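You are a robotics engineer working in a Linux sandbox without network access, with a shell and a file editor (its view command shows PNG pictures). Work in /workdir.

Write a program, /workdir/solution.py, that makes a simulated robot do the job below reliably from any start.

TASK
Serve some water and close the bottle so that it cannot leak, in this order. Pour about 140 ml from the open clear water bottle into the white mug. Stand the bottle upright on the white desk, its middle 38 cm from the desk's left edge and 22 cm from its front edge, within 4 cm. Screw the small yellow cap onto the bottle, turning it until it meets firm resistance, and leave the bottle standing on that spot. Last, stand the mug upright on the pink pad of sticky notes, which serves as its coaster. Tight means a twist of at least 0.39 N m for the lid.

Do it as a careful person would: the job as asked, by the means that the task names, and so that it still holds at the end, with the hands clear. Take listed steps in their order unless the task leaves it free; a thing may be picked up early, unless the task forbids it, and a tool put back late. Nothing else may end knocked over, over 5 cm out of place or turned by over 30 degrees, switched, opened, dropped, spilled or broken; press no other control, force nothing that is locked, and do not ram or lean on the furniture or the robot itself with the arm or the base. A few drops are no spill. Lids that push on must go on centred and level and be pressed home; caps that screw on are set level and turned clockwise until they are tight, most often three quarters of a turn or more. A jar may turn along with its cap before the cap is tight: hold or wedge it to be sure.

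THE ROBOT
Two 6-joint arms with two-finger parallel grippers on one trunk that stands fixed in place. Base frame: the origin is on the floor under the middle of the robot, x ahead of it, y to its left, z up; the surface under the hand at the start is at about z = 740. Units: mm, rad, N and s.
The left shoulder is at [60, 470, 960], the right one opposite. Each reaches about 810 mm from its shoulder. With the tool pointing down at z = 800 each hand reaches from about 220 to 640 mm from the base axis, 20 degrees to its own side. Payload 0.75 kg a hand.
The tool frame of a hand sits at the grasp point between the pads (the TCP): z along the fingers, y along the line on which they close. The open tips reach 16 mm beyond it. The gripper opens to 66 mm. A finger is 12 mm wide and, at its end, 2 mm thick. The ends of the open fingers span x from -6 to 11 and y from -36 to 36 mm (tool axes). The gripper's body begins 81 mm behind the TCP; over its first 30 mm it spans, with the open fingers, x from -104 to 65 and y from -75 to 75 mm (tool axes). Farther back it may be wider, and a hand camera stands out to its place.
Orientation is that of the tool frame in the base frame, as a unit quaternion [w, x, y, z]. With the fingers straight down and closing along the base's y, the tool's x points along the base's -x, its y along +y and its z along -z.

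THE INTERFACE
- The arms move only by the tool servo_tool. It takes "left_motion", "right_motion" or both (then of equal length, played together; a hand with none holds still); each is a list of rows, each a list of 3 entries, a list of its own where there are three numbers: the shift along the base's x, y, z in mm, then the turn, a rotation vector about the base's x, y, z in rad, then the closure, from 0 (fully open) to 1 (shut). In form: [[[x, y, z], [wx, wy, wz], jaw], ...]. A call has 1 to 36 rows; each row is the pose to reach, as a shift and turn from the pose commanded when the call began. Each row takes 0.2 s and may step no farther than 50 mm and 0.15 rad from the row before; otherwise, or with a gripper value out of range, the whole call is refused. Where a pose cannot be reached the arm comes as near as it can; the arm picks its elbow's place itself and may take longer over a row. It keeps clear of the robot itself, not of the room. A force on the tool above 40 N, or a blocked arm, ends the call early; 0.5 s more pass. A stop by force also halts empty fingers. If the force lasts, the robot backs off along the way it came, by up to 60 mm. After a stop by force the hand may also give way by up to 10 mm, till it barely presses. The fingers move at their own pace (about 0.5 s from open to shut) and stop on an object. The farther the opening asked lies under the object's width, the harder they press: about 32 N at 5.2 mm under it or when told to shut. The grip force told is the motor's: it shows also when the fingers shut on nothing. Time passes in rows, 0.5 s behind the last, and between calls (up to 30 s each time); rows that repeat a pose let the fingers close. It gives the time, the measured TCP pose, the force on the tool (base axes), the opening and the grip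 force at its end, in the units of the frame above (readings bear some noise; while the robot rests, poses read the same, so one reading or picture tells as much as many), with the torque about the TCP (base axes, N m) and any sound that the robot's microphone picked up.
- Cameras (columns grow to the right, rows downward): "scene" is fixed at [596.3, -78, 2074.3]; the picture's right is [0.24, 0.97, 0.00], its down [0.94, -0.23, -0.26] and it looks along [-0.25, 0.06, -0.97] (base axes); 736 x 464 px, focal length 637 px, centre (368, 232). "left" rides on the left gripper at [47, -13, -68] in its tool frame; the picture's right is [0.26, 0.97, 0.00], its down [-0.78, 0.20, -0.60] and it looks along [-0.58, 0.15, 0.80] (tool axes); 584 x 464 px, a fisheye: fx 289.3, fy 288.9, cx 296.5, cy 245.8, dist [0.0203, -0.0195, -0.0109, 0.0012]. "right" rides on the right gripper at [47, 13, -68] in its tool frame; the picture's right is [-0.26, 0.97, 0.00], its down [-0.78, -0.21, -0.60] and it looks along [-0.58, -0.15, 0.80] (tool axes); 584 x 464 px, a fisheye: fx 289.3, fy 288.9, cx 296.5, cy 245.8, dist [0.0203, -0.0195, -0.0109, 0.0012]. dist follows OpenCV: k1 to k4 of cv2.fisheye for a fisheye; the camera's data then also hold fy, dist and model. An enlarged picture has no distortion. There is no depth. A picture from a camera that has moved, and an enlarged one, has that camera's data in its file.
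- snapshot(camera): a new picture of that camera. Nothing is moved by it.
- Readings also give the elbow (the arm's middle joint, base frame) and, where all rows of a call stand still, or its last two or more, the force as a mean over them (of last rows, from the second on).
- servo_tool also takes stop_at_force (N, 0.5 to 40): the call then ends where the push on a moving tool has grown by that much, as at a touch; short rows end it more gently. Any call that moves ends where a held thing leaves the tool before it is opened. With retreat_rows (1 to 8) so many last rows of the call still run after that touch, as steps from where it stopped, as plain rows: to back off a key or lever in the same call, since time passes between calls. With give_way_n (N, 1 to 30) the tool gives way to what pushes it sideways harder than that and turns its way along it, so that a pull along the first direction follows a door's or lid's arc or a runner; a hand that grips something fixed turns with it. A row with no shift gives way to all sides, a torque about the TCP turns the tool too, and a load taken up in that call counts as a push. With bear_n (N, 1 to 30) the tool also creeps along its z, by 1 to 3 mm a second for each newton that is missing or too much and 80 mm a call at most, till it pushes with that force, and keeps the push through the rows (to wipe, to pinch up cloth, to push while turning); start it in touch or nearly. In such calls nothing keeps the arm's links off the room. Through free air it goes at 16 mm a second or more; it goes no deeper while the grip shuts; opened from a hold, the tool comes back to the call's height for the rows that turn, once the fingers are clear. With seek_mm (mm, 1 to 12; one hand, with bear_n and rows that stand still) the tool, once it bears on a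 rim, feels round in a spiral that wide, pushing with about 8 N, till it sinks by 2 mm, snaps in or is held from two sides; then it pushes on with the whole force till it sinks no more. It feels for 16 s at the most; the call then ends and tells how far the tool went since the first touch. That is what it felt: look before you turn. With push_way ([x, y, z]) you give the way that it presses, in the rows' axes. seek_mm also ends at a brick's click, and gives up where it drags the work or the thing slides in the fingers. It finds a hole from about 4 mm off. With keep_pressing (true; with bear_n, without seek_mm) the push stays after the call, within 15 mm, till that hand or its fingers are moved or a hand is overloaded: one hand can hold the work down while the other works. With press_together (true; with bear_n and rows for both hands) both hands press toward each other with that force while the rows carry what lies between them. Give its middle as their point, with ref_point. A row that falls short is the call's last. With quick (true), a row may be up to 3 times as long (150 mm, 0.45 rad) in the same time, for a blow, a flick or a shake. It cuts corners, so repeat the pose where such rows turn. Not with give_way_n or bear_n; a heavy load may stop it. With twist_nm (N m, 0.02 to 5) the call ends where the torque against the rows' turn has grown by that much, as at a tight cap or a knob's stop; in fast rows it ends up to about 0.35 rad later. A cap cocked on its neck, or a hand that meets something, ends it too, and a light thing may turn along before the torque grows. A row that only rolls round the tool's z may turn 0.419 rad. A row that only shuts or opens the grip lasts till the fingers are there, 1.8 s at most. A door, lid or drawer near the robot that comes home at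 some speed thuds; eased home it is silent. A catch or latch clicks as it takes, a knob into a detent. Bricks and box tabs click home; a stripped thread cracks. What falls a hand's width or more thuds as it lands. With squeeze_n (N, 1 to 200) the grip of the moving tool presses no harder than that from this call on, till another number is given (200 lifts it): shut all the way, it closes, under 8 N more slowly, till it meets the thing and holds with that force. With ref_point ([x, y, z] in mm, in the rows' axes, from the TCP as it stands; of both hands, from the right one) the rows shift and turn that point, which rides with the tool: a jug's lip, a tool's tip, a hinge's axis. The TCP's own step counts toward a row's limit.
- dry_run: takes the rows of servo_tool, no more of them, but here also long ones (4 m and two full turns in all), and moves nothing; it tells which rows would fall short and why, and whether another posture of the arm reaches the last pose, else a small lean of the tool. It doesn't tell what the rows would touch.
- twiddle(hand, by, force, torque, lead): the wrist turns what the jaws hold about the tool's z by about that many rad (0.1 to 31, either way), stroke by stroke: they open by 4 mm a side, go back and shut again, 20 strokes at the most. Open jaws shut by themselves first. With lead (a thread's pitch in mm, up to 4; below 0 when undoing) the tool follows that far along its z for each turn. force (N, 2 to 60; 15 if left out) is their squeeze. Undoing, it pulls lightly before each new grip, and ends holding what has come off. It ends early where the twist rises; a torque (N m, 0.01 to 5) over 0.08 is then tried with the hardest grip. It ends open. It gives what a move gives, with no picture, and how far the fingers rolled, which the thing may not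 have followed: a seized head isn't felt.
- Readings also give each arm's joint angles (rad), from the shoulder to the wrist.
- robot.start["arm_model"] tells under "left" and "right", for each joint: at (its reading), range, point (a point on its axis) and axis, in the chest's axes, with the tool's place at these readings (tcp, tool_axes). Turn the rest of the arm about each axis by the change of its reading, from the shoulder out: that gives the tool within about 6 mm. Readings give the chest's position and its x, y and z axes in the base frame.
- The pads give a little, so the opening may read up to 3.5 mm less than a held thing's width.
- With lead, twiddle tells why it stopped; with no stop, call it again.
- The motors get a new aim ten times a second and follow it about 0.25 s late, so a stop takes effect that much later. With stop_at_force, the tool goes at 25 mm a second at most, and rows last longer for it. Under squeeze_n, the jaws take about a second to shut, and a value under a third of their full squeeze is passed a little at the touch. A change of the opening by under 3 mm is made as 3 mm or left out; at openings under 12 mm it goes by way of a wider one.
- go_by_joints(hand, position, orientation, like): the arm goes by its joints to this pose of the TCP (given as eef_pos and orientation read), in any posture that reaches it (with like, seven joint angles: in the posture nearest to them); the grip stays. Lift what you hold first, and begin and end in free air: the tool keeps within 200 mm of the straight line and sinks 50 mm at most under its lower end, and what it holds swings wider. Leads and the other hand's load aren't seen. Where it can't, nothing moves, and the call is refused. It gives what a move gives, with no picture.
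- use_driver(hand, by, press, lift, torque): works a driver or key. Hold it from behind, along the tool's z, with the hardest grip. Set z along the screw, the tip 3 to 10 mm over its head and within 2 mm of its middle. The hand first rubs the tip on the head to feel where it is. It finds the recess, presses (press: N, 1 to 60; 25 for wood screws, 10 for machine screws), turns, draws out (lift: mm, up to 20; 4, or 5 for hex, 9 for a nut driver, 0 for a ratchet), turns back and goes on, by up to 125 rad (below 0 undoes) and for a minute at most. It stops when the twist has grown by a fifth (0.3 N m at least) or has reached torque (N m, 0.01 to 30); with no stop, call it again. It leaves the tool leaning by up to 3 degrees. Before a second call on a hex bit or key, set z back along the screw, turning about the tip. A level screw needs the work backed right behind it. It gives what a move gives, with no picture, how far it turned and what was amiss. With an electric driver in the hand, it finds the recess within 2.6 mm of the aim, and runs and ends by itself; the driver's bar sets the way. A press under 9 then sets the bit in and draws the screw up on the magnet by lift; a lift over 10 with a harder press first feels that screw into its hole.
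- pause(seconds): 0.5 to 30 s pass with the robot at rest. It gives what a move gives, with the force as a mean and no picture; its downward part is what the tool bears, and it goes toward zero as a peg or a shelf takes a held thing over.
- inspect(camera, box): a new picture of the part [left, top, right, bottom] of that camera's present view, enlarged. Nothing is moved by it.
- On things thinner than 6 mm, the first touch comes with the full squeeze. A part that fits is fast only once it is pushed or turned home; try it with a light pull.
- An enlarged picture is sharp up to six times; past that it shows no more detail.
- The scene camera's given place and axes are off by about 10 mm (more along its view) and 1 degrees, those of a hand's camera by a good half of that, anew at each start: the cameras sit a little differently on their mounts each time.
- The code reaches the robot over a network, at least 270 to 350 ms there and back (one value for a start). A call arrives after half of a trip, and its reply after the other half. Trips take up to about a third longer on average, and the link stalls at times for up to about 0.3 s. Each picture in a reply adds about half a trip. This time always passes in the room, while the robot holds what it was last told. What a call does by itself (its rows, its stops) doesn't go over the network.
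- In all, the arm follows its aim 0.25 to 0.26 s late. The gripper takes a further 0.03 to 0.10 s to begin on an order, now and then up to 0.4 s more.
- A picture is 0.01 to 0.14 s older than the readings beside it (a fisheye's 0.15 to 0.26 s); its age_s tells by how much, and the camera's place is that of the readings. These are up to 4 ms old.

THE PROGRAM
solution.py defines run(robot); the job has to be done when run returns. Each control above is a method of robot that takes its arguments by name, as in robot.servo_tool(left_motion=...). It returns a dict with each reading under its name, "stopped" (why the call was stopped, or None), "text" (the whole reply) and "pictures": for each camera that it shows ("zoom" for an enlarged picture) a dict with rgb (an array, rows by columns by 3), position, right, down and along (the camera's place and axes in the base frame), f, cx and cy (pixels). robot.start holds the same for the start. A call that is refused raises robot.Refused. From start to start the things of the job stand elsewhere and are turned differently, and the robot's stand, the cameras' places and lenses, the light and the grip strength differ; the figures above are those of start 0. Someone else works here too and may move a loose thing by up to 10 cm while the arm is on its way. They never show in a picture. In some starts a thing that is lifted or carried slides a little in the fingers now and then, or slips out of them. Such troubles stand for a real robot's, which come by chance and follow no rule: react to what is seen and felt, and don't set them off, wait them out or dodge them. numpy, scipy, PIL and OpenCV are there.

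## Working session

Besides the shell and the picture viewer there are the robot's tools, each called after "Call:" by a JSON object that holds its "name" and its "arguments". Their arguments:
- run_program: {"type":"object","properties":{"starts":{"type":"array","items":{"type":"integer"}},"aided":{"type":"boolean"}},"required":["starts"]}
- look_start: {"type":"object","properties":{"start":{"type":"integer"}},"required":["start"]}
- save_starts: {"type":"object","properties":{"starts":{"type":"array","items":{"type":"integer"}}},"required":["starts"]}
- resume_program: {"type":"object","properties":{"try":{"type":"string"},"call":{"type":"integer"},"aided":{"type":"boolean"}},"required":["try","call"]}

Start 0 reads:
time: 0.0
left_eef_pos: [275.4, 93.3, 1100.4]
left_orientation: [-0.003, 0.0, 1.0, 0.006]
left_contact_force: [0.1, 0.5, -0.2]
left_torque: [0.01, 0.03, 0.04]
left_grip_width: 65.9
left_grip_force: 0.0
left_joint angles: [1.052, 0.298, 0.0, 1.035, 0.0, 1.822, 1.051]
left_elbow: [131.9, 344.1, 1229.0]
right_eef_pos: [273.7, -96.4, 1099.9]
right_orientation: [-0.003, 0.0, 1.0, -0.005]
right_contact_force: [1.1, -0.5, -0.3]
right_torque: [0.0, -0.05, -0.03]
right_grip_width: 65.9
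right_grip_force: 0.1
right_joint angles: [1.051, 0.281, 0.0, 1.059, 0.0, 1.813, 1.051]
right_elbow: [129.9, -348.0, 1231.9]
chest position: [-0.0, 0.1, 960.0]
chest axes: [[1.0, -0.0002, 0.0], [0.0002, 1.0, 0.0], [0.0, 0.0, 1.0]]
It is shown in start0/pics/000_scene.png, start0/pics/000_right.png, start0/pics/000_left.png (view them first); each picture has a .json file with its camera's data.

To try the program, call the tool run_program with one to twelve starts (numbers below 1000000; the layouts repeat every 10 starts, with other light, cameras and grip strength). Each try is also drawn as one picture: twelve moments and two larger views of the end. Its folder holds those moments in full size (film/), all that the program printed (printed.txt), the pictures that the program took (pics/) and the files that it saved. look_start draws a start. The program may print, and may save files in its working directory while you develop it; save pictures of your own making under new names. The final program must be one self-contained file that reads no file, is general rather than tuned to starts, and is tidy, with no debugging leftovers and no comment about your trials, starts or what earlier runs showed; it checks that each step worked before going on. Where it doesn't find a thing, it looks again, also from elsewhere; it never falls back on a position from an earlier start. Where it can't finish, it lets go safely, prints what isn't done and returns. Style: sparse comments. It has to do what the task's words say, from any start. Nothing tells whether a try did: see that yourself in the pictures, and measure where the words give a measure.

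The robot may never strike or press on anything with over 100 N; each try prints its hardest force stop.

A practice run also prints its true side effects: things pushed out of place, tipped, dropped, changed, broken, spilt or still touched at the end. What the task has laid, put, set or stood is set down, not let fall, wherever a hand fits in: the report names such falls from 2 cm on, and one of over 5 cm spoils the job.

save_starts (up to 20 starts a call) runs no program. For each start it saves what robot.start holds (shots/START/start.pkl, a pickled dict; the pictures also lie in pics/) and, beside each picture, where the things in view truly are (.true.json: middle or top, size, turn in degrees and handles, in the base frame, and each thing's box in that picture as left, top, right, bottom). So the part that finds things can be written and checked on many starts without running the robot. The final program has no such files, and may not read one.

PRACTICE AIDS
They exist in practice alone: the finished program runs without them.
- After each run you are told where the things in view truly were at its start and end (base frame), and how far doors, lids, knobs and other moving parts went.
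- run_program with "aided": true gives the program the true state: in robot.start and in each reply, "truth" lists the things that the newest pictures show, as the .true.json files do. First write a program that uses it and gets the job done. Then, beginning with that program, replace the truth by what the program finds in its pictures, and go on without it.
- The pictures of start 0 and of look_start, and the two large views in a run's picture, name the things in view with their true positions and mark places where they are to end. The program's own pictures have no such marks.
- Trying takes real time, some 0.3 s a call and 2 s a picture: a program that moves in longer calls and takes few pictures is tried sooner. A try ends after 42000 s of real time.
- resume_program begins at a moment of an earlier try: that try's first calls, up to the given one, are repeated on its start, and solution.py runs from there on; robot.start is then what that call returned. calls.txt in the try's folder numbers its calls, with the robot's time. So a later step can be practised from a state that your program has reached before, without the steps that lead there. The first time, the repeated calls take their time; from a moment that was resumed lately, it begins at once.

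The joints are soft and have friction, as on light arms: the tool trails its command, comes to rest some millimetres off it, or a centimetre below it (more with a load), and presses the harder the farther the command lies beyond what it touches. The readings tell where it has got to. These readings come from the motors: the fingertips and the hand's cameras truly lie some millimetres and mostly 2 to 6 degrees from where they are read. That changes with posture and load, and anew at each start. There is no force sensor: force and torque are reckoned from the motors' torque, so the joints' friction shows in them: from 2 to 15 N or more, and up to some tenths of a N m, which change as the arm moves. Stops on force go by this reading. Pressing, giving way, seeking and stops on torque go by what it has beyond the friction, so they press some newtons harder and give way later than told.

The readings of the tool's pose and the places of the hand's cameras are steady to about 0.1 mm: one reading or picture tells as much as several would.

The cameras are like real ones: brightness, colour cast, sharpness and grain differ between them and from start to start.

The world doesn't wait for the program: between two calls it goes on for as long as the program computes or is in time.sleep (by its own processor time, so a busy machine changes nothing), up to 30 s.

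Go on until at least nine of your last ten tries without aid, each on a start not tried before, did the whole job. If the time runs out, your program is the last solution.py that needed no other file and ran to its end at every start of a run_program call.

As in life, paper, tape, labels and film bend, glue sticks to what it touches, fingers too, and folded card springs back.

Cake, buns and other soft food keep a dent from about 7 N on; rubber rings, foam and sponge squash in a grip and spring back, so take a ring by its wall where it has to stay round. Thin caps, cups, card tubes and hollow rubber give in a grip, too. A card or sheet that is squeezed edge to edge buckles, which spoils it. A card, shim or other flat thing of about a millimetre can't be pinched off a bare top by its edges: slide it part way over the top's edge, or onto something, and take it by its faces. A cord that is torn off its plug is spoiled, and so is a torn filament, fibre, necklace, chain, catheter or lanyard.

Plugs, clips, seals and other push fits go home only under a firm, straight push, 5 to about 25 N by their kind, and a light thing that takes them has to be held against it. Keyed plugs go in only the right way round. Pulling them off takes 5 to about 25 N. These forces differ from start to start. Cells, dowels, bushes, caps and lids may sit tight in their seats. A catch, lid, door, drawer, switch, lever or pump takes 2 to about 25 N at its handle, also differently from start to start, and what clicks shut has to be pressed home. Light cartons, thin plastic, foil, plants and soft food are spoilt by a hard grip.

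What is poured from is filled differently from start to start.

```bash
cd /workdir; ls -laR . | head -50; cat start0/pics/*.json; nproc; free -g; python3 -V
```

```text
.:
total 16
drwxr-xr-x  4 agent agent 4096 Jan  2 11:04 .
drwxr-xr-x 22 root  root  4096 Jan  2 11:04 ..
drwxr-xr-x  2 agent agent 4096 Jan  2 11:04 pics
drwxr-xr-x  3 agent agent 4096 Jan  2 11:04 start0

./pics:
total 8
drwxr-xr-x 2 agent agent 4096 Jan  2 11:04 .
drwxr-xr-x 4 agent agent 4096 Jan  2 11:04 ..

./start0:
total 12
drwxr-xr-x 3 agent agent 4096 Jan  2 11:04 .
drwxr-xr-x 4 agent agent 4096 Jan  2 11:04 ..
drwxr-xr-x 2 agent agent 4096 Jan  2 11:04 pics

./start0/pics:
total 1280
drwxr-xr-x 2 agent agent   4096 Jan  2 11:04 .
drwxr-xr-x 3 agent agent   4096 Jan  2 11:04 ..
-rw-r--r-- 1 agent agent    271 Jan  1  1970 000_left.json
-rw-r--r-- 1 agent agent 361580 Jan  1  1970 000_left.png
-rw-r--r-- 1 agent agent    274 Jan  1  1970 000_right.json
-rw-r--r-- 1 agent agent 414559 Jan  1  1970 000_right.png
-rw-r--r-- 1 agent agent    195 Jan  1  1970 000_scene.json
-rw-r--r-- 1 agent agent 507053 Jan  1  1970 000_scene.png
{"position": [227.0, 80.9, 1168.4], "right": [-0.2552, 0.9668, 0.0141], "down": [0.779, 0.1969, 0.5953], "along": [0.5727, 0.1629, -0.8034], "f": 289.3, "cx": 296.5, "cy": 245.8, "fy": 288.9, "dist": [0.0203, -0.0195, -0.0109, 0.0012], "model": "fisheye", "age_s": 0.259}{"position": [225.2, -83.3, 1167.3], "right": [0.2561, 0.9665, -0.0106], "down": [0.7788, -0.1998, 0.5946], "along": [0.5726, -0.1605, -0.804], "f": 289.3, "cx": 296.5, "cy": 245.8, "fy": 288.9, "dist": [0.0203, -0.0195, -0.0109, 0.0012], "model": "fisheye", "age_s": 0.179}{"position": [596.3, -78.0, 2074.3], "right": [0.2424, 0.9702, 0.0], "down": [0.9376, -0.2343, -0.2568], "along": [-0.2491, 0.0622, -0.9665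], "f": 637.4, "cx": 368.0, "cy": 232.0, "age_s": 0.079}2
               total        used        free      shared  buff/cache   available
Mem:               3           0           3           0           0           3
Swap:              0           0           0
Python 3.13.15
```

View /workdir/start0/pics/000_scene.png

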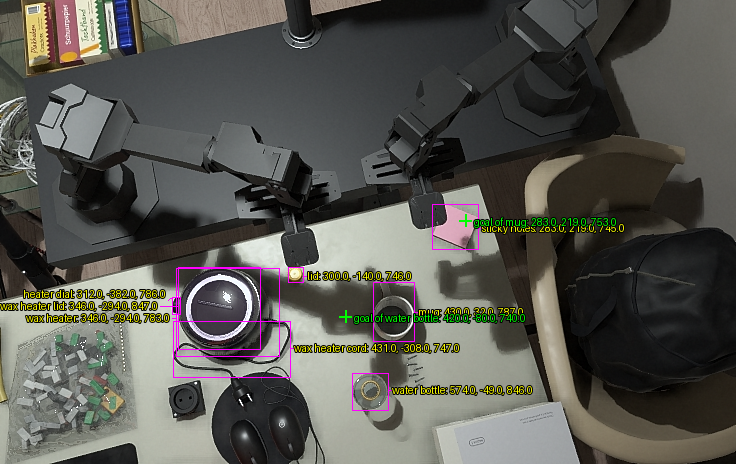

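View /workdir/start0/pics/000_right.png

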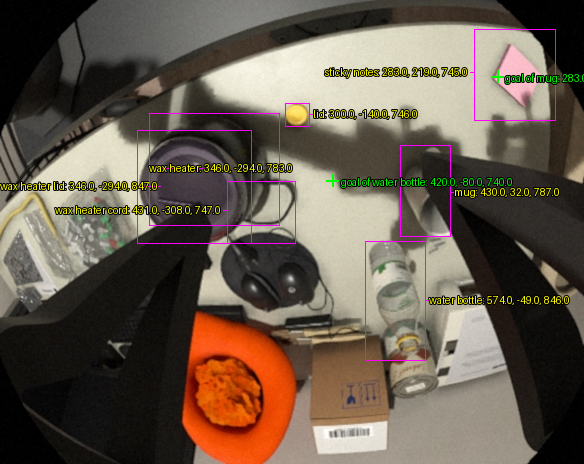

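View /workdir/start0/pics/000_left.png

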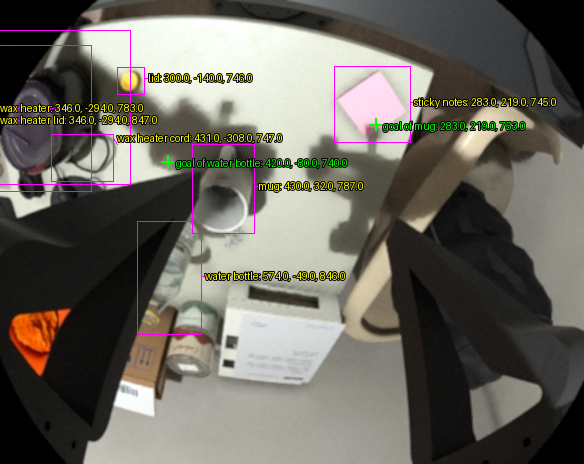

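Call:
{"name": "save_starts", "arguments": {"starts": [0,1,2,3,4,5,6,7,8,9,10,11,12,13,14,15,16,17,18,19]}}

```text
shots/0: start.pkl, pics/000_scene.true.json, pics/000_right.true.json, pics/000_left.true.json
shots/1: start.pkl, pics/000_scene.true.json, pics/000_right.true.json, pics/000_left.true.json
shots/2: start.pkl, pics/000_scene.true.json, pics/000_right.true.json, pics/000_left.true.json
shots/3: start.pkl, pics/000_scene.true.json, pics/000_right.true.json, pics/000_left.true.json
shots/4: start.pkl, pics/000_scene.true.json, pics/000_right.true.json, pics/000_left.true.json
shots/5: start.pkl, pics/000_scene.true.json, pics/000_right.true.json, pics/000_left.true.json
shots/6: start.pkl, pics/000_scene.true.json, pics/000_right.true.json, pics/000_left.true.json
shots/7: start.pkl, pics/000_scene.true.json, pics/000_right.true.json, pics/000_left.true.json
shots/8: start.pkl, pics/000_scene.true.json, pics/000_right.true.json, pics/000_left.true.json
shots/9: start.pkl, pics/000_scene.true.json, pics/000_right.true.json, pics/000_left.true.json
shots/10: start.pkl, pics/000_scene.true.json, pics/000_right.true.json, pics/000_left.true.json
shots/11: start.pkl, pics/000_scene.true.json, pics/000_right.true.json, pics/000_left.true.json
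shots/12: start.pkl, pics/000_scene.true.json, pics/000_right.true.json, pics/000_left.true.json
shots/13: start.pkl, pics/000_scene.true.json, pics/000_right.true.json, pics/000_left.true.json
shots/14: start.pkl, pics/000_scene.true.json, pics/000_right.true.json, pics/000_left.true.json
shots/15: start.pkl, pics/000_scene.true.json, pics/000_right.true.json, pics/000_left.true.json
shots/16: start.pkl, pics/000_scene.true.json, pics/000_right.true.json, pics/000_left.true.json
shots/17: start.pkl, pics/000_scene.true.json, pics/000_right.true.json, pics/000_left.true.json
shots/18: start.pkl, pics/000_scene.true.json, pics/000_right.true.json, pics/000_left.true.json
shots/19: start.pkl, pics/000_scene.true.json, pics/000_right.true.json, pics/000_left.true.json
```

```bash
cd /workdir; ls -R shots/0; cat shots/0/pics/000_scene.true.json; echo; python3 -c "
import pickle,pprint
d=pickle.load(open('shots/0/start.pkl','rb'))
for k,v in d.items():
    if k=='pictures':
        for c,p in v.items(): print(c,{a:(b if a!='rgb' else b.shape) for a,b in p.items()})
    else: print(k); pprint.pprint(v,width=160)
"; pip list 2>/dev/null
```

```text
shots/0:
pics
start.pkl

shots/0/pics:
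000_left.json
000_left.png
000_left.true.json
000_right.json
000_right.png
000_right.true.json
000_scene.json
000_scene.png
000_scene.true.json
{"time_s": 0.0, "things": [{"name": "water bottle", "centre": [574.0, -49.0, 846.0], "size": [64.0, 64.0, 213.0], "yaw": 119.0, "tilt": 0, "foot_top_z": [740.0, 953.0], "box": [352, 373, 388, 410]}, {"name": "mug", "centre": [430.0, 32.0, 787.0], "size": [116.0, 78.0, 95.0], "yaw": -179.0, "tilt": 0, "foot_top_z": [740.0, 835.0], "handles": [[377.0, 31.0, 795.0]], "box": [373, 282, 414, 341]}, {"name": "white desk top", "top": [580.0, -550.0, 740.0], "size": [1640.0, 720.0], "yaw": -90.0}, {"name": "sticky notes", "centre": [283.0, 219.0, 745.0], "size": [76.0, 76.0, 10.0], "yaw": 142.0, "tilt": 0, "foot_top_z": [740.0, 750.0], "box": [432, 204, 478, 249]}, {"name": "wax heater lid", "centre": [346.0, -294.0, 847.0], "size": [155.0, 155.0, 40.0], "yaw": -90.0, "tilt": 0, "foot_top_z": [827.0, 866.0], "box": [178, 267, 260, 349]}, {"name": "lid", "centre": [300.0, -140.0, 746.0], "size": [32.0, 32.0, 13.0], "yaw": -90.0, "tilt": 0, "foot_top_z": [740.0, 753.0], "box": [288, 267, 303, 282]}, {"name": "wax heater", "centre": [346.0, -294.0, 783.0], "size": [176.0, 176.0, 87.0], "yaw": -90.0, "tilt": 0, "foot_top_z": [740.0, 827.0], "box": [176, 268, 279, 356]}, {"name": "heater dial", "centre": [312.0, -382.0, 786.0], "handles": [[312.0, -383.0, 786.0]], "moves": "turns", "axis": [0.36, 0.93, 0.0], "pivot": [315.0, -375.0, 786.0], "now": 0.0, "shut_open": [0.0, 240.0], "box": [172, 297, 180, 314]}, {"name": "wax heater cord", "centre": [431.0, -308.0, 747.0], "corners": [[455.0, -205.0, 750.0], [397.0, -182.0, 756.0], [394.0, -410.0, 743.0], [424.0, -406.0, 744.0]], "top_z": 758.0, "box": [173, 321, 290, 377]}]}
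stopped
None
text
('time: 0.0\n'
 'left_eef_pos: [275.4, 93.3, 1100.4]\n'
 'left_orientation: [-0.003, 0.0, 1.0, 0.006]\n'
 'left_contact_force: [0.1, 0.5, -0.2]\n'
 'left_torque: [0.01, 0.03, 0.04]\n'
 'left_grip_width: 65.9\n'
 'left_grip_force: 0.0\n'
 'left_joint angles: [1.052, 0.298, 0.0, 1.035, 0.0, 1.822, 1.051]\n'
 'left_elbow: [131.9, 344.1, 1229.0]\n'
 'right_eef_pos: [273.7, -96.4, 1099.9]\n'
 'right_orientation: [-0.003, 0.0, 1.0, -0.005]\n'
 'right_contact_force: [1.1, -0.5, -0.3]\n'
 'right_torque: [0.0, -0.05, -0.03]\n'
 'right_grip_width: 65.9\n'
 'right_grip_force: 0.1\n'
 'right_joint angles: [1.051, 0.281, 0.0, 1.059, 0.0, 1.813, 1.051]\n'
 'right_elbow: [129.9, -348.0, 1231.9]\n'
 'chest position: [-0.0, 0.1, 960.0]\n'
 'chest axes: [[1.0, -0.0002, 0.0], [0.0002, 1.0, 0.0], [0.0, 0.0, 1.0]]')
time
0.0
left_eef_pos
[275.4, 93.3, 1100.4]
left_orientation
[-0.003, 0.0, 1.0, 0.006]
left_contact_force
[0.1, 0.5, -0.2]
left_torque
[0.01, 0.03, 0.04]
left_grip_width
65.9
left_grip_force
0.0
left_joint angles
[1.052, 0.298, 0.0, 1.035, 0.0, 1.822, 1.051]
left_elbow
[131.9, 344.1, 1229.0]
right_eef_pos
[273.7, -96.4, 1099.9]
right_orientation
[-0.003, 0.0, 1.0, -0.005]
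right_contact_force
[1.1, -0.5, -0.3]
right_torque
[0.0, -0.05, -0.03]
right_grip_width
65.9
right_grip_force
0.1
right_joint angles
[1.051, 0.281, 0.0, 1.059, 0.0, 1.813, 1.051]
right_elbow
[129.9, -348.0, 1231.9]
chest position
[-0.0, 0.1, 960.0]
chest axes
[[1.0, -0.0002, 0.0], [0.0002, 1.0, 0.0], [0.0, 0.0, 1.0]]
scene {'position': array([ 596.3,  -78. , 2074.3]), 'right': array([0.2424, 0.9702, 0.    ]), 'down': array([ 0.9376, -0.2343, -0.2568]), 'along': array([-0.2491,  0.0622, -0.9665]), 'f': 637.4, 'cx': 368.0, 'cy': 232.0, 'age_s': 0.079, 'rgb': (464, 736, 3)}
right {'position': array([ 225.2,  -83.3, 1167.3]), 'right': array([ 0.2561,  0.9665, -0.0106]), 'down': array([ 0.7788, -0.1998,  0.5946]), 'along': array([ 0.5726, -0.1605, -0.804 ]), 'f': 289.3, 'cx': 296.5, 'cy': 245.8, 'fy': 288.9, 'dist': array([ 0.0203, -0.0195, -0.0109,  0.0012]), 'model': 'fisheye', 'age_s': 0.179, 'rgb': (464, 584, 3)}
left {'position': array([ 227. ,   80.9, 1168.4]), 'right': array([-0.2552,  0.9668,  0.0141]), 'down': array([0.779 , 0.1969, 0.5953]), 'along': array([ 0.5727,  0.1629, -0.8034]), 'f': 289.3, 'cx': 296.5, 'cy': 245.8, 'fy': 288.9, 'dist': array([ 0.0203, -0.0195, -0.0109,  0.0012]), 'model': 'fisheye', 'age_s': 0.259, 'rgb': (464, 584, 3)}
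arm_model
{'left': {'at': [1.05174, 0.29758, 0.0, 1.0355, -0.00035, 1.8223, 1.05016],
          'axis': [[0.0, 0.0, -1.0],
                   [0.8683, 0.4961, 0.0],
                   [0.0, 0.0, 0.0],
                   [0.8683, 0.4961, 0.0],
                   [-0.4822, 0.8438, -0.2355],
                   [0.8682, 0.4962, 0.0003],
                   [0.0065, -0.0121, 0.9999]],
          'point': [[60.0, 470.0, -48.1],
                    [60.0, 470.0, 0.0],
                    [60.0, 470.0, 0.0],
                    [131.9, 344.2, 269.3],
                    [228.3, 175.4, 316.4],
                    [276.5, 91.0, 340.0],
                    [275.9, 92.3, 235.3]],
          'range': [[-3.05433, 3.05433], [-1.81514, 1.22173], [0.0, 0.0], [0.03491, 3.10669], [-3.05433, 3.05433], [-1.8326, 2.19911], [-3.05433, 3.05433]],
          'slides': [False, False, False, False, False, False, False],
          'tcp': [275.3, 93.4, 140.3],
          'tool_axes': [[-1.0, 0.0006, 0.0058], [0.0006, 0.9999, 0.0121], [-0.0058, 0.0121, -0.9999]]},
 'right': {'at': [1.05139, 0.28187, 0.0, 1.05976, 0.00052, 1.8127, 1.05069],
           'axis': [[0.0, 0.0, 1.0],
                    [-0.8681, 0.4964, 0.0],
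                    [0.0, 0.0, 0.0],
                    [-0.8681, 0.4964, 0.0],
                    [0.4834, 0.8454, 0.2271],
                    [-0.8682, 0.4963, 0.0005],
                    [-0.0068, -0.0109, -0.9999]],
           'point': [[60.0, -470.0, -48.0],
                     [60.0, -470.0, 0.0],
                     [60.0, -470.0, 0.0],
                     [129.8, -347.9, 271.6],
                     [226.5, -178.8, 317.0],
                     [274.8, -94.3, 339.7],
                     [274.1, -95.4, 235.0]],
           'range': [[-3.05433, 3.05433], [-1.81514, 1.22173], [0.0, 0.0], [0.03491, 3.10669], [-3.05433, 3.05433], [-1.8326, 2.19911], [-3.05433, 3.05433]],
           'slides': [False, False, False, False, False, False, False],
           'tcp': [273.6, -96.4, 140.0],
           'tool_axes': [[-1.0, 0.0001, 0.006], [0.0, 0.9999, -0.0109], [-0.006, -0.0109, -0.9999]]}}
```

```bash
cd /workdir; cat > tab.py <<'E'
import json,pickle,sys
for s in range(20):
    T={}
    for c in ['scene','left','right']:
        for t in json.load(open(f'shots/{s}/pics/000_{c}.true.json'))['things']:
            T.setdefault(t['name'],t)
    d=pickle.load(open(f'shots/{s}/start.pkl','rb'))
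    print('---',s,'cam',d['pictures']['scene']['position'],d['pictures']['scene']['f'],d['pictures']['scene']['along'],d['left_eef_pos'],d['right_eef_pos'],d['chest position'],d['chest axes'][0])
    for n,t in T.items():
        if n in('heater dial','wax heater lid'): continue
        print('   ',n,t.get('centre',t.get('top')),t.get('size'),t.get('yaw'),t.get('foot_top_z'),t.get('handles',''))
E
python3 tab.py; python3 -c "
import cv2,numpy,scipy;print(cv2.__version__,numpy.__version__,scipy.__version__)
import importlib
for m in ['matplotlib','torch','sklearn','skimage','numba','mujoco']:
    print(m, importlib.util.find_spec(m) is not None)"
```

```text
--- 0 cam [ 596.3  -78.  2074.3] 637.4 [-0.2491  0.0622 -0.9665] [275.4, 93.3, 1100.4] [273.7, -96.4, 1099.9] [-0.0, 0.1, 960.0] [1.0, -0.0002, 0.0]
    water bottle [574.0, -49.0, 846.0] [64.0, 64.0, 213.0] 119.0 [740.0, 953.0] 
    mug [430.0, 32.0, 787.0] [116.0, 78.0, 95.0] -179.0 [740.0, 835.0] [[377.0, 31.0, 795.0]]
    white desk top [580.0, -550.0, 740.0] [1640.0, 720.0] -90.0 None 
    sticky notes [283.0, 219.0, 745.0] [76.0, 76.0, 10.0] 142.0 [740.0, 750.0] 
    lid [300.0, -140.0, 746.0] [32.0, 32.0, 13.0] -90.0 [740.0, 753.0] 
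    wax heater [346.0, -294.0, 783.0] [176.0, 176.0, 87.0] -90.0 [740.0, 827.0] 
    wax heater cord [431.0, -308.0, 747.0] None None None 
--- 1 cam [-117.3 -525.  1363.2] 637.4 [ 0.4718  0.7351 -0.4869] [283.6, 61.8, 1094.6] [345.9, -234.8, 1059.4] [0.1, -0.1, 959.9] [1.0, 0.0, 0.0]
    water bottle [468.0, -136.0, 846.0] [64.0, 64.0, 213.0] -86.0 [740.0, 953.0] 
    mug [375.0, 53.0, 787.0] [116.0, 78.0, 95.0] -170.0 [740.0, 835.0] [[323.0, 43.0, 795.0]]
    sticky notes [305.0, 196.0, 745.0] [76.0, 76.0, 10.0] 42.0 [740.0, 750.0] 
    wax heater [346.0, -294.0, 783.0] [176.0, 176.0, 87.0] -90.0 [740.0, 827.0] 
    lid [300.0, -140.0, 746.0] [32.0, 32.0, 13.0] -90.0 [740.0, 753.0] 
    wax heater cord [431.0, -308.0, 747.0] None None None 
    wax heater plug [507.0, -297.0, 760.0] [36.0, 36.0, 64.0] -72.0 [738.0, 783.0] 
    round mouse mat [575.0, -273.0, 741.0] [196.0, 196.0, 3.0] -90.0 [740.0, 743.0] 
    mouse [608.0, -226.0, 761.0] [59.0, 112.0, 36.0] -82.0 [743.0, 779.0] 
    silver striped mouse [615.0, -303.0, 761.0] [59.0, 112.0, 36.0] -76.0 [743.0, 779.0] 
    mouse cord [630.0, -186.0, 752.0] None None None 
    screw [542.0, 51.0, 742.0] [20.0, 7.0, 6.0] -100.0 [739.0, 746.0] 
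--- 2 cam [ 576.7  -82.6 1736. ] 490.8 [-0.2678  0.0695 -0.961 ] [277.7, 85.7, 1082.6] [310.7, -170.7, 1097.2] [-0.0, 0.1, 959.8] [1.0, 0.0, 0.0]
    water bottle [581.0, -142.0, 846.0] [64.0, 64.0, 213.0] 95.0 [740.0, 953.0] 
    mug [359.0, -26.0, 787.0] [116.0, 78.0, 95.0] 159.0 [740.0, 835.0] [[309.0, -7.0, 795.0]]
    white desk top [580.0, -600.0, 740.0] [1640.0, 720.0] -90.0 None 
    sticky notes [398.0, 156.0, 745.0] [76.0, 76.0, 10.0] 32.0 [740.0, 750.0] 
    lid [300.0, -190.0, 746.0] [32.0, 32.0, 13.0] -90.0 [740.0, 753.0] 
    wax heater [346.0, -344.0, 783.0] [176.0, 176.0, 87.0] -90.0 [740.0, 827.0] 
    wax heater cord [431.0, -358.0, 747.0] None None None 
    wax heater plug [507.0, -347.0, 760.0] [36.0, 36.0, 64.0] -72.0 [738.0, 783.0] 
--- 3 cam [ 600.9  -56.4 2088.9] 637.4 [-0.2181  0.0396 -0.9751] [283.8, 61.2, 1058.1] [340.2, -243.9, 1059.3] [-0.0, 0.1, 960.1] [1.0, 0.0, 0.0]
    water bottle [596.0, -137.0, 846.0] [64.0, 64.0, 213.0] -10.0 [740.0, 953.0] 
    mug [346.0, 20.0, 787.0] [116.0, 78.0, 95.0] -109.0 [740.0, 835.0] [[329.0, -31.0, 795.0]]
    white desk top [580.0, -600.0, 740.0] [1640.0, 720.0] -90.0 None 
    sticky notes [448.0, 153.0, 745.0] [76.0, 76.0, 10.0] 92.0 [740.0, 750.0] 
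    wax heater [346.0, -344.0, 783.0] [176.0, 176.0, 87.0] -90.0 [740.0, 827.0] 
    lid [300.0, -190.0, 746.0] [32.0, 32.0, 13.0] -90.0 [740.0, 753.0] 
    wax heater cord [431.0, -358.0, 747.0] None None None 
    wax heater plug [507.0, -347.0, 760.0] [36.0, 36.0, 64.0] -72.0 [738.0, 783.0] 
    round mouse mat [575.0, -323.0, 741.0] [196.0, 196.0, 3.0] -90.0 [740.0, 743.0] 
    mouse [608.0, -276.0, 761.0] [59.0, 112.0, 36.0] -82.0 [743.0, 779.0] 
    silver striped mouse [615.0, -353.0, 761.0] [59.0, 112.0, 36.0] -76.0 [743.0, 779.0] 
    mouse cord [630.0, -236.0, 752.0] None None None 
--- 4 cam [ 590.2   65.7 2099.4] 637.4 [-0.1976  0.0024 -0.9803] [296.6, 194.8, 1118.0] [274.5, -95.2, 1097.4] [-0.1, 0.1, 960.0] [1.0, -0.0002, 0.0]
    water bottle [606.0, -20.0, 846.0] [64.0, 64.0, 213.0] 177.0 [740.0, 953.0] 
    mug [388.0, 100.0, 787.0] [116.0, 78.0, 95.0] -126.0 [740.0, 835.0] [[357.0, 57.0, 795.0]]
    white desk top [580.0, -500.0, 740.0] [1640.0, 720.0] -90.0 None 
    sticky notes [330.0, 268.0, 745.0] [76.0, 76.0, 10.0] 102.0 [740.0, 750.0] 
    lid [300.0, -90.0, 746.0] [32.0, 32.0, 13.0] -90.0 [740.0, 753.0] 
    wax heater [346.0, -244.0, 783.0] [176.0, 176.0, 87.0] -90.0 [740.0, 827.0] 
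    wax heater cord [431.0, -258.0, 747.0] None None None 
    wax heater plug [507.0, -247.0, 760.0] [36.0, 36.0, 64.0] -72.0 [738.0, 783.0] 
--- 5 cam [ 633.5  -70.5 1699.4] 490.4 [-0.3449  0.1044 -0.9328] [275.2, 91.3, 1057.8] [319.3, -153.0, 1057.9] [-0.1, -0.1, 960.0] [1.0, -0.0002, 0.0]
    water bottle [582.0, -73.0, 846.0] [64.0, 64.0, 213.0] -170.0 [740.0, 953.0] 
    mug [396.0, 21.0, 787.0] [116.0, 78.0, 95.0] -11.0 [740.0, 835.0] [[448.0, 10.0, 795.0]]
    white desk top [580.0, -550.0, 740.0] [1640.0, 720.0] -90.0 None 
    sticky notes [416.0, 201.0, 745.0] [76.0, 76.0, 10.0] -176.0 [740.0, 750.0] 
    lid [300.0, -140.0, 746.0] [32.0, 32.0, 13.0] -90.0 [740.0, 753.0] 
    wax heater [346.0, -294.0, 783.0] [176.0, 176.0, 87.0] -90.0 [740.0, 827.0] 
    wax heater cord [431.0, -308.0, 747.0] None None None 
    wax heater plug [506.0, -297.0, 760.0] [36.0, 36.0, 64.0] -72.0 [738.0, 783.0] 
    mouse [608.0, -226.0, 761.0] [59.0, 112.0, 36.0] -82.0 [743.0, 779.0] 
    round mouse mat [575.0, -273.0, 741.0] [196.0, 196.0, 3.0] -90.0 [740.0, 743.0] 
    mouse cord [630.0, -186.0, 752.0] None None None 
    silver striped mouse [615.0, -303.0, 761.0] [59.0, 112.0, 36.0] -76.0 [743.0, 779.0] 
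--- 6 cam [ 512.4 -135.3 2080. ] 637.4 [-0.1902  0.0855 -0.978 ] [288.1, 38.3, 1057.5] [281.0, -216.3, 1142.4] [0.0, 0.1, 960.1] [1.0, -0.0002, 0.0]
    water bottle [503.0, -165.0, 846.0] [64.0, 64.0, 213.0] -2.0 [740.0, 953.0] 
    mug [284.0, -34.0, 787.0] [116.0, 78.0, 95.0] 166.0 [740.0, 835.0] [[231.0, -21.0, 795.0]]
    sticky notes [337.0, 152.0, 745.0] [76.0, 76.0, 10.0] -45.0 [740.0, 750.0] 
    lid [300.0, -190.0, 746.0] [32.0, 32.0, 13.0] -90.0 [740.0, 753.0] 
    wax heater [346.0, -344.0, 783.0] [176.0, 176.0, 87.0] -90.0 [740.0, 827.0] 
    wax heater cord [431.0, -358.0, 747.0] None None None 
--- 7 cam [ 551.8  -76.6 1714.7] 509.9 [-0.2562  0.1986 -0.946 ] [271.5, 102.2, 1058.8] [273.9, -96.6, 1057.5] [0.1, -0.2, 959.9] [1.0, -0.0002, 0.0]
    water bottle [561.0, -19.0, 846.0] [64.0, 64.0, 213.0] 86.0 [740.0, 953.0] 
    mug [332.0, 101.0, 787.0] [116.0, 78.0, 95.0] -97.0 [740.0, 835.0] [[326.0, 48.0, 795.0]]
    white desk top [580.0, -550.0, 740.0] [1640.0, 720.0] -90.0 None 
    sticky notes [498.0, 224.0, 745.0] [76.0, 76.0, 10.0] -134.0 [740.0, 750.0] 
    lid [300.0, -140.0, 746.0] [32.0, 32.0, 13.0] -90.0 [740.0, 753.0] 
    wax heater [346.0, -294.0, 783.0] [176.0, 176.0, 87.0] -90.0 [740.0, 827.0] 
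    wax heater cord [431.0, -308.0, 747.0] None None None 
    wax heater plug [506.0, -297.0, 760.0] [36.0, 36.0, 64.0] -72.0 [738.0, 783.0] 
--- 8 cam [ 674.8   56.2 2068.6] 637.4 [-0.2765  0.0328 -0.9604] [297.9, 192.1, 1091.4] [275.8, -89.6, 1100.3] [-0.0, -0.0, 960.1] [1.0, 0.0, 0.0]
    water bottle [611.0, -23.0, 846.0] [64.0, 64.0, 213.0] 84.0 [740.0, 953.0] 
    mug [368.0, 129.0, 787.0] [116.0, 78.0, 95.0] -1.0 [740.0, 835.0] [[421.0, 128.0, 795.0]]
    white desk top [630.0, -500.0, 740.0] [1640.0, 720.0] -90.0 None 
    sticky notes [452.0, 261.0, 745.0] [76.0, 76.0, 10.0] -134.0 [740.0, 750.0] 
    lid [350.0, -90.0, 746.0] [32.0, 32.0, 13.0] -90.0 [740.0, 753.0] 
    wax heater [396.0, -244.0, 783.0] [176.0, 176.0, 87.0] -90.0 [740.0, 827.0] 
    wax heater cord [481.0, -258.0, 747.0] None None None 
--- 9 cam [  51.7  349.9 2014.7] 637.4 [ 0.2817 -0.3369 -0.8984] [275.3, 91.2, 1057.5] [316.7, -158.6, 1058.5] [0.1, -0.3, 959.9] [1.0, 0.0, 0.0]
    water bottle [624.0, -82.0, 846.0] [64.0, 64.0, 213.0] -151.0 [740.0, 953.0] 
    mug [553.0, 161.0, 787.0] [116.0, 78.0, 95.0] 31.0 [740.0, 835.0] [[599.0, 189.0, 795.0]]
    white desk top [630.0, -550.0, 740.0] [1640.0, 720.0] -90.0 None 
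    sticky notes [367.0, 155.0, 745.0] [76.0, 76.0, 10.0] -21.0 [740.0, 750.0] 
    lid [350.0, -140.0, 746.0] [32.0, 32.0, 13.0] -90.0 [740.0, 753.0] 
    wax heater [396.0, -294.0, 783.0] [176.0, 176.0, 87.0] -90.0 [740.0, 827.0] 
    wax heater cord [481.0, -308.0, 747.0] None None None 
    wax heater plug [557.0, -297.0, 760.0] [36.0, 36.0, 64.0] -72.0 [738.0, 783.0] 
--- 10 cam [ 606.3  -77.1 1701.1] 554.8 [-0.2757  0.1182 -0.954 ] [278.7, 82.2, 1058.3] [272.3, -101.3, 1092.0] [0.1, 0.0, 960.0] [1.0, -0.0002, 0.0]
    water bottle [574.0, -49.0, 846.0] [64.0, 64.0, 213.0] 119.0 [740.0, 953.0] 
    mug [430.0, 32.0, 787.0] [116.0, 78.0, 95.0] -179.0 [740.0, 835.0] [[377.0, 31.0, 795.0]]
    sticky notes [283.0, 219.0, 745.0] [76.0, 76.0, 10.0] 142.0 [740.0, 750.0] 
    lid [300.0, -140.0, 746.0] [32.0, 32.0, 13.0] -90.0 [740.0, 753.0] 
    wax heater [346.0, -294.0, 783.0] [176.0, 176.0, 87.0] -90.0 [740.0, 827.0] 
    wax heater cord [431.0, -308.0, 747.0] None None None 
    wax heater plug [506.0, -297.0, 760.0] [36.0, 36.0, 64.0] -72.0 [738.0, 783.0] 
--- 11 cam [-116.7 -356.9 1526. ] 610.6 [ 0.5088  0.4955 -0.704 ] [273.9, 96.4, 1057.9] [344.8, -237.0, 1086.9] [-0.1, -0.0, 960.0] [1.0, -0.0002, 0.0]
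    water bottle [468.0, -136.0, 846.0] [64.0, 64.0, 213.0] -86.0 [740.0, 953.0] 
    mug [375.0, 53.0, 787.0] [116.0, 78.0, 95.0] -170.0 [740.0, 835.0] [[323.0, 43.0, 795.0]]
    white desk top [580.0, -550.0, 740.0] [1640.0, 720.0] -90.0 None 
    sticky notes [305.0, 196.0, 745.0] [76.0, 76.0, 10.0] 42.0 [740.0, 750.0] 
    wax heater [346.0, -294.0, 783.0] [176.0, 176.0, 87.0] -90.0 [740.0, 827.0] 
    lid [300.0, -140.0, 746.0] [32.0, 32.0, 13.0] -90.0 [740.0, 753.0] 
    wax heater cord [431.0, -308.0, 747.0] None None None 
    wax heater plug [506.0, -297.0, 760.0] [36.0, 36.0, 64.0] -72.0 [738.0, 783.0] 
    round mouse mat [575.0, -273.0, 741.0] [196.0, 196.0, 3.0] -90.0 [740.0, 743.0] 
    mouse [608.0, -226.0, 761.0] [59.0, 112.0, 36.0] -82.0 [743.0, 779.0] 
    silver striped mouse [615.0, -303.0, 761.0] [59.0, 112.0, 36.0] -76.0 [743.0, 779.0] 
    mouse cord [630.0, -186.0, 752.0] None None None 
--- 12 cam [ 324.9   70.6 1761.1] 471.7 [ 0.0464 -0.1005 -0.9938] [287.9, 37.0, 1057.7] [332.0, -254.8, 1059.1] [-0.1, 0.1, 959.9] [1.0, 0.0, 0.0]
    water bottle [581.0, -142.0, 846.0] [64.0, 64.0, 213.0] 95.0 [740.0, 953.0] 
    mug [359.0, -26.0, 787.0] [116.0, 78.0, 95.0] 159.0 [740.0, 835.0] [[309.0, -7.0, 795.0]]
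    sticky notes [398.0, 156.0, 745.0] [76.0, 76.0, 10.0] 32.0 [740.0, 750.0] 
    wax heater [346.0, -344.0, 783.0] [176.0, 176.0, 87.0] -90.0 [740.0, 827.0] 
    lid [300.0, -190.0, 746.0] [32.0, 32.0, 13.0] -90.0 [740.0, 753.0] 
    wax heater cord [431.0, -358.0, 747.0] None None None 
    wax heater plug [507.0, -347.0, 760.0] [36.0, 36.0, 64.0] -72.0 [738.0, 783.0] 
    round mouse mat [575.0, -323.0, 741.0] [196.0, 196.0, 3.0] -90.0 [740.0, 743.0] 
    mouse [608.0, -276.0, 761.0] [59.0, 112.0, 36.0] -82.0 [743.0, 779.0] 
    silver striped mouse [615.0, -353.0, 761.0] [59.0, 112.0, 36.0] -76.0 [743.0, 779.0] 
    mouse cord [630.0, -236.0, 752.0] None None None 
--- 13 cam [ 544.3 -125.3 1742.1] 449.8 [-0.2432  0.1085 -0.9639] [284.4, 57.9, 1058.2] [299.1, -190.4, 1095.2] [0.1, 0.0, 960.2] [1.0, 0.0, 0.0]
    water bottle [596.0, -137.0, 846.0] [64.0, 64.0, 213.0] -10.0 [740.0, 953.0] 
    mug [346.0, 20.0, 787.0] [116.0, 78.0, 95.0] -109.0 [740.0, 835.0] [[329.0, -31.0, 795.0]]
    sticky notes [448.0, 153.0, 745.0] [76.0, 76.0, 10.0] 92.0 [740.0, 750.0] 
    lid [300.0, -190.0, 746.0] [32.0, 32.0, 13.0] -90.0 [740.0, 753.0] 
    wax heater [346.0, -344.0, 783.0] [176.0, 176.0, 87.0] -90.0 [740.0, 827.0] 
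    wax heater cord [431.0, -358.0, 747.0] None None None 
    wax heater plug [507.0, -347.0, 760.0] [36.0, 36.0, 64.0] -72.0 [738.0, 783.0] 
--- 14 cam [ 631.9 -103.3 2280.9] 637.4 [-0.2132  0.0969 -0.9722] [321.2, 150.4, 1059.0] [347.2, -694.5, 1046.7] [0.1, -0.0, 960.0] [1.0, -0.0002, 0.0]
    water bottle [606.0, -20.0, 846.0] [64.0, 64.0, 213.0] 177.0 [740.0, 953.0] 
    mug [388.0, 100.0, 787.0] [116.0, 78.0, 95.0] -126.0 [740.0, 835.0] [[357.0, 57.0, 795.0]]
    white desk top [580.0, -500.0, 740.0] [1640.0, 720.0] -90.0 None 
    sticky notes [330.0, 268.0, 745.0] [76.0, 76.0, 10.0] 102.0 [740.0, 750.0] 
    bag of terminals [397.0, -586.0, 787.0] [278.0, 266.0, 95.0] -90.0 [740.0, 835.0] 
    clear zip bag [377.0, -792.0, 749.0] None None None 
    stiff cable offcut [320.0, -975.0, 769.0] [558.0, 196.0, 64.0] -90.0 [737.0, 801.0] 
    lid [300.0, -90.0, 746.0] [32.0, 32.0, 13.0] -90.0 [740.0, 753.0] 
    right alt key [633.0, -684.0, 764.0] None None None [[634.0, -684.0, 766.0]]
    right fn key [634.0, -706.0, 764.0] None None None [[634.0, -706.0, 766.0]]
    menu key [634.0, -728.0, 764.0] None None None [[635.0, -728.0, 766.0]]
    right ctrl key [634.0, -751.0, 764.0] None None None [[635.0, -751.0, 766.0]]
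    space key [632.0, -617.0, 764.0] None None None [[633.0, -617.0, 766.0]]
    left arrow key [635.0, -777.0, 764.0] None None None [[635.0, -777.0, 766.0]]
    dot key [651.0, -685.0, 764.0] None None None [[652.0, -685.0, 766.0]]
    slash key [652.0, -703.0, 764.0] None None None [[652.0, -703.0, 766.0]]
--- 15 cam [ 551.5  -28.5 2095.4] 637.4 [-0.1659  0.0294 -0.9857] [271.5, 101.5, 1058.1] [326.5, -136.3, 1057.9] [-0.0, -0.1, 960.0] [1.0, 0.0, 0.0]
    water bottle [582.0, -73.0, 846.0] [64.0, 64.0, 213.0] -170.0 [740.0, 953.0] 
    mug [396.0, 21.0, 787.0] [116.0, 78.0, 95.0] -11.0 [740.0, 835.0] [[448.0, 10.0, 795.0]]
    white desk top [580.0, -550.0, 740.0] [1640.0, 720.0] -90.0 None 
    sticky notes [416.0, 201.0, 745.0] [76.0, 76.0, 10.0] -176.0 [740.0, 750.0] 
    lid [300.0, -140.0, 746.0] [32.0, 32.0, 13.0] -90.0 [740.0, 753.0] 
    wax heater [346.0, -294.0, 783.0] [176.0, 176.0, 87.0] -90.0 [740.0, 827.0] 
    wax heater cord [431.0, -308.0, 747.0] None None None 
    wax heater plug [507.0, -297.0, 760.0] [36.0, 36.0, 64.0] -72.0 [738.0, 783.0] 
    mouse [608.0, -226.0, 761.0] [59.0, 112.0, 36.0] -82.0 [743.0, 779.0] 
    round mouse mat [575.0, -273.0, 741.0] [196.0, 196.0, 3.0] -90.0 [740.0, 743.0] 
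    mouse cord [630.0, -186.0, 752.0] None None None 
--- 16 cam [ 433.3  -91.9 2099.1] 637.4 [-0.1254  0.0445 -0.9911] [287.9, 38.0, 1057.5] [289.2, -205.0, 1148.2] [0.0, 0.3, 960.0] [1.0, 0.0, 0.0]
    water bottle [503.0, -165.0, 846.0] [64.0, 64.0, 213.0] -2.0 [740.0, 953.0] 
    mug [284.0, -34.0, 787.0] [116.0, 78.0, 95.0] 166.0 [740.0, 835.0] [[231.0, -21.0, 795.0]]
    white desk top [580.0, -600.0, 740.0] [1640.0, 720.0] -90.0 None 
    sticky notes [337.0, 152.0, 745.0] [76.0, 76.0, 10.0] -45.0 [740.0, 750.0] 
    lid [300.0, -190.0, 746.0] [32.0, 32.0, 13.0] -90.0 [740.0, 753.0] 
    wax heater [346.0, -344.0, 783.0] [176.0, 176.0, 87.0] -90.0 [740.0, 827.0] 
--- 17 cam [ 590.5   41.9 1713.6] 493.1 [-0.346   0.0199 -0.938 ] [271.1, 103.8, 1058.8] [276.0, -89.6, 1057.6] [0.1, -0.1, 960.0] [1.0, -0.0002, 0.0]
    water bottle [561.0, -19.0, 846.0] [64.0, 64.0, 213.0] 86.0 [740.0, 953.0] 
    mug [332.0, 101.0, 787.0] [116.0, 78.0, 95.0] -97.0 [740.0, 835.0] [[326.0, 48.0, 795.0]]
    white desk top [580.0, -550.0, 740.0] [1640.0, 720.0] -90.0 None 
    sticky notes [498.0, 224.0, 745.0] [76.0, 76.0, 10.0] -134.0 [740.0, 750.0] 
    lid [300.0, -140.0, 746.0] [32.0, 32.0, 13.0] -90.0 [740.0, 753.0] 
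    wax heater [346.0, -294.0, 783.0] [176.0, 176.0, 87.0] -90.0 [740.0, 827.0] 
    wax heater cord [431.0, -308.0, 747.0] None None None 
    wax heater plug [506.0, -297.0, 760.0] [36.0, 36.0, 64.0] -72.0 [738.0, 783.0] 
--- 18 cam [ 690.5  -59.6 2268. ] 637.4 [-0.212  -0.0966 -0.9725] [310.3, 171.2, 1059.6] [347.2, -694.4, 1045.2] [0.0, -0.1, 960.1] [1.0, -0.0002, 0.0]
    water bottle [611.0, -23.0, 846.0] [64.0, 64.0, 213.0] 83.0 [740.0, 953.0] 
    mug [368.0, 129.0, 787.0] [116.0, 78.0, 95.0] -1.0 [740.0, 835.0] [[422.0, 128.0, 795.0]]
    white desk top [630.0, -500.0, 740.0] [1640.0, 720.0] -90.0 None 
    sticky notes [452.0, 261.0, 745.0] [76.0, 76.0, 10.0] -134.0 [740.0, 750.0] 
    bag of terminals [447.0, -586.0, 787.0] [278.0, 266.0, 95.0] -90.0 [740.0, 835.0] 
    clear zip bag [427.0, -792.0, 749.0] None None None 
    stiff cable offcut [370.0, -975.0, 769.0] [558.0, 196.0, 64.0] -90.0 [737.0, 801.0] 
    lid [350.0, -90.0, 746.0] [32.0, 32.0, 13.0] -90.0 [740.0, 753.0] 
    screw [578.0, 105.0, 742.0] [20.0, 7.0, 6.0] -83.0 [739.0, 746.0] 
    right alt key [683.0, -684.0, 764.0] None None None [[684.0, -684.0, 766.0]]
    right fn key [684.0, -706.0, 764.0] None None None [[684.0, -706.0, 766.0]]
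    menu key [684.0, -728.0, 764.0] None None None [[685.0, -728.0, 766.0]]
    instruction sheet [478.0, -985.0, 740.0] None None None 
    right ctrl key [684.0, -751.0, 764.0] None None None [[685.0, -751.0, 766.0]]
--- 19 cam [ 761.9  483.5 1436.5] 576.5 [-0.4104 -0.6421 -0.6475] [314.0, 163.5, 1057.8] [327.1, -718.3, 1044.8] [-0.1, -0.0, 960.0] [1.0, 0.0, 0.0]
    water bottle [624.0, -82.0, 846.0] [64.0, 64.0, 213.0] -151.0 [740.0, 953.0] 
    mug [553.0, 161.0, 787.0] [116.0, 78.0, 95.0] 31.0 [740.0, 835.0] [[599.0, 189.0, 795.0]]
    white desk top [630.0, -550.0, 740.0] [1640.0, 720.0] -90.0 None 
    sticky notes [367.0, 155.0, 745.0] [76.0, 76.0, 10.0] -21.0 [740.0, 750.0] 
    bag of terminals [447.0, -636.0, 787.0] [278.0, 266.0, 95.0] -90.0 [740.0, 835.0] 
    clear zip bag [427.0, -842.0, 749.0] None None None 
    stiff cable offcut [370.0, -1025.0, 769.0] [558.0, 196.0, 64.0] -90.0 [737.0, 801.0] 
    screw [578.0, 55.0, 742.0] [20.0, 7.0, 6.0] -83.0 [739.0, 746.0] 
    lid [350.0, -140.0, 746.0] [32.0, 32.0, 13.0] -90.0 [740.0, 753.0] 
    scooter handlebar [-36.0, -772.0, 791.0] None None None [[-266.0, -609.0, 1072.0]]
4.12.0 2.3.5 1.16.1
matplotlib False
torch False
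sklearn False
skimage False
numba False
mujoco True
```

```bash
cd /workdir; python3 -c "
from PIL import Image
for k in range(2):
    W=Image.new('RGB',(736*2,464*3))
    for i in range(6):
        W.paste(Image.open(f'shots/{k*6+i}/pics/000_scene.png'),((i%2)*736,(i//2)*464))
    W.save(f'/tmp/m{k}.png')
"
```

```text
(no output)
```

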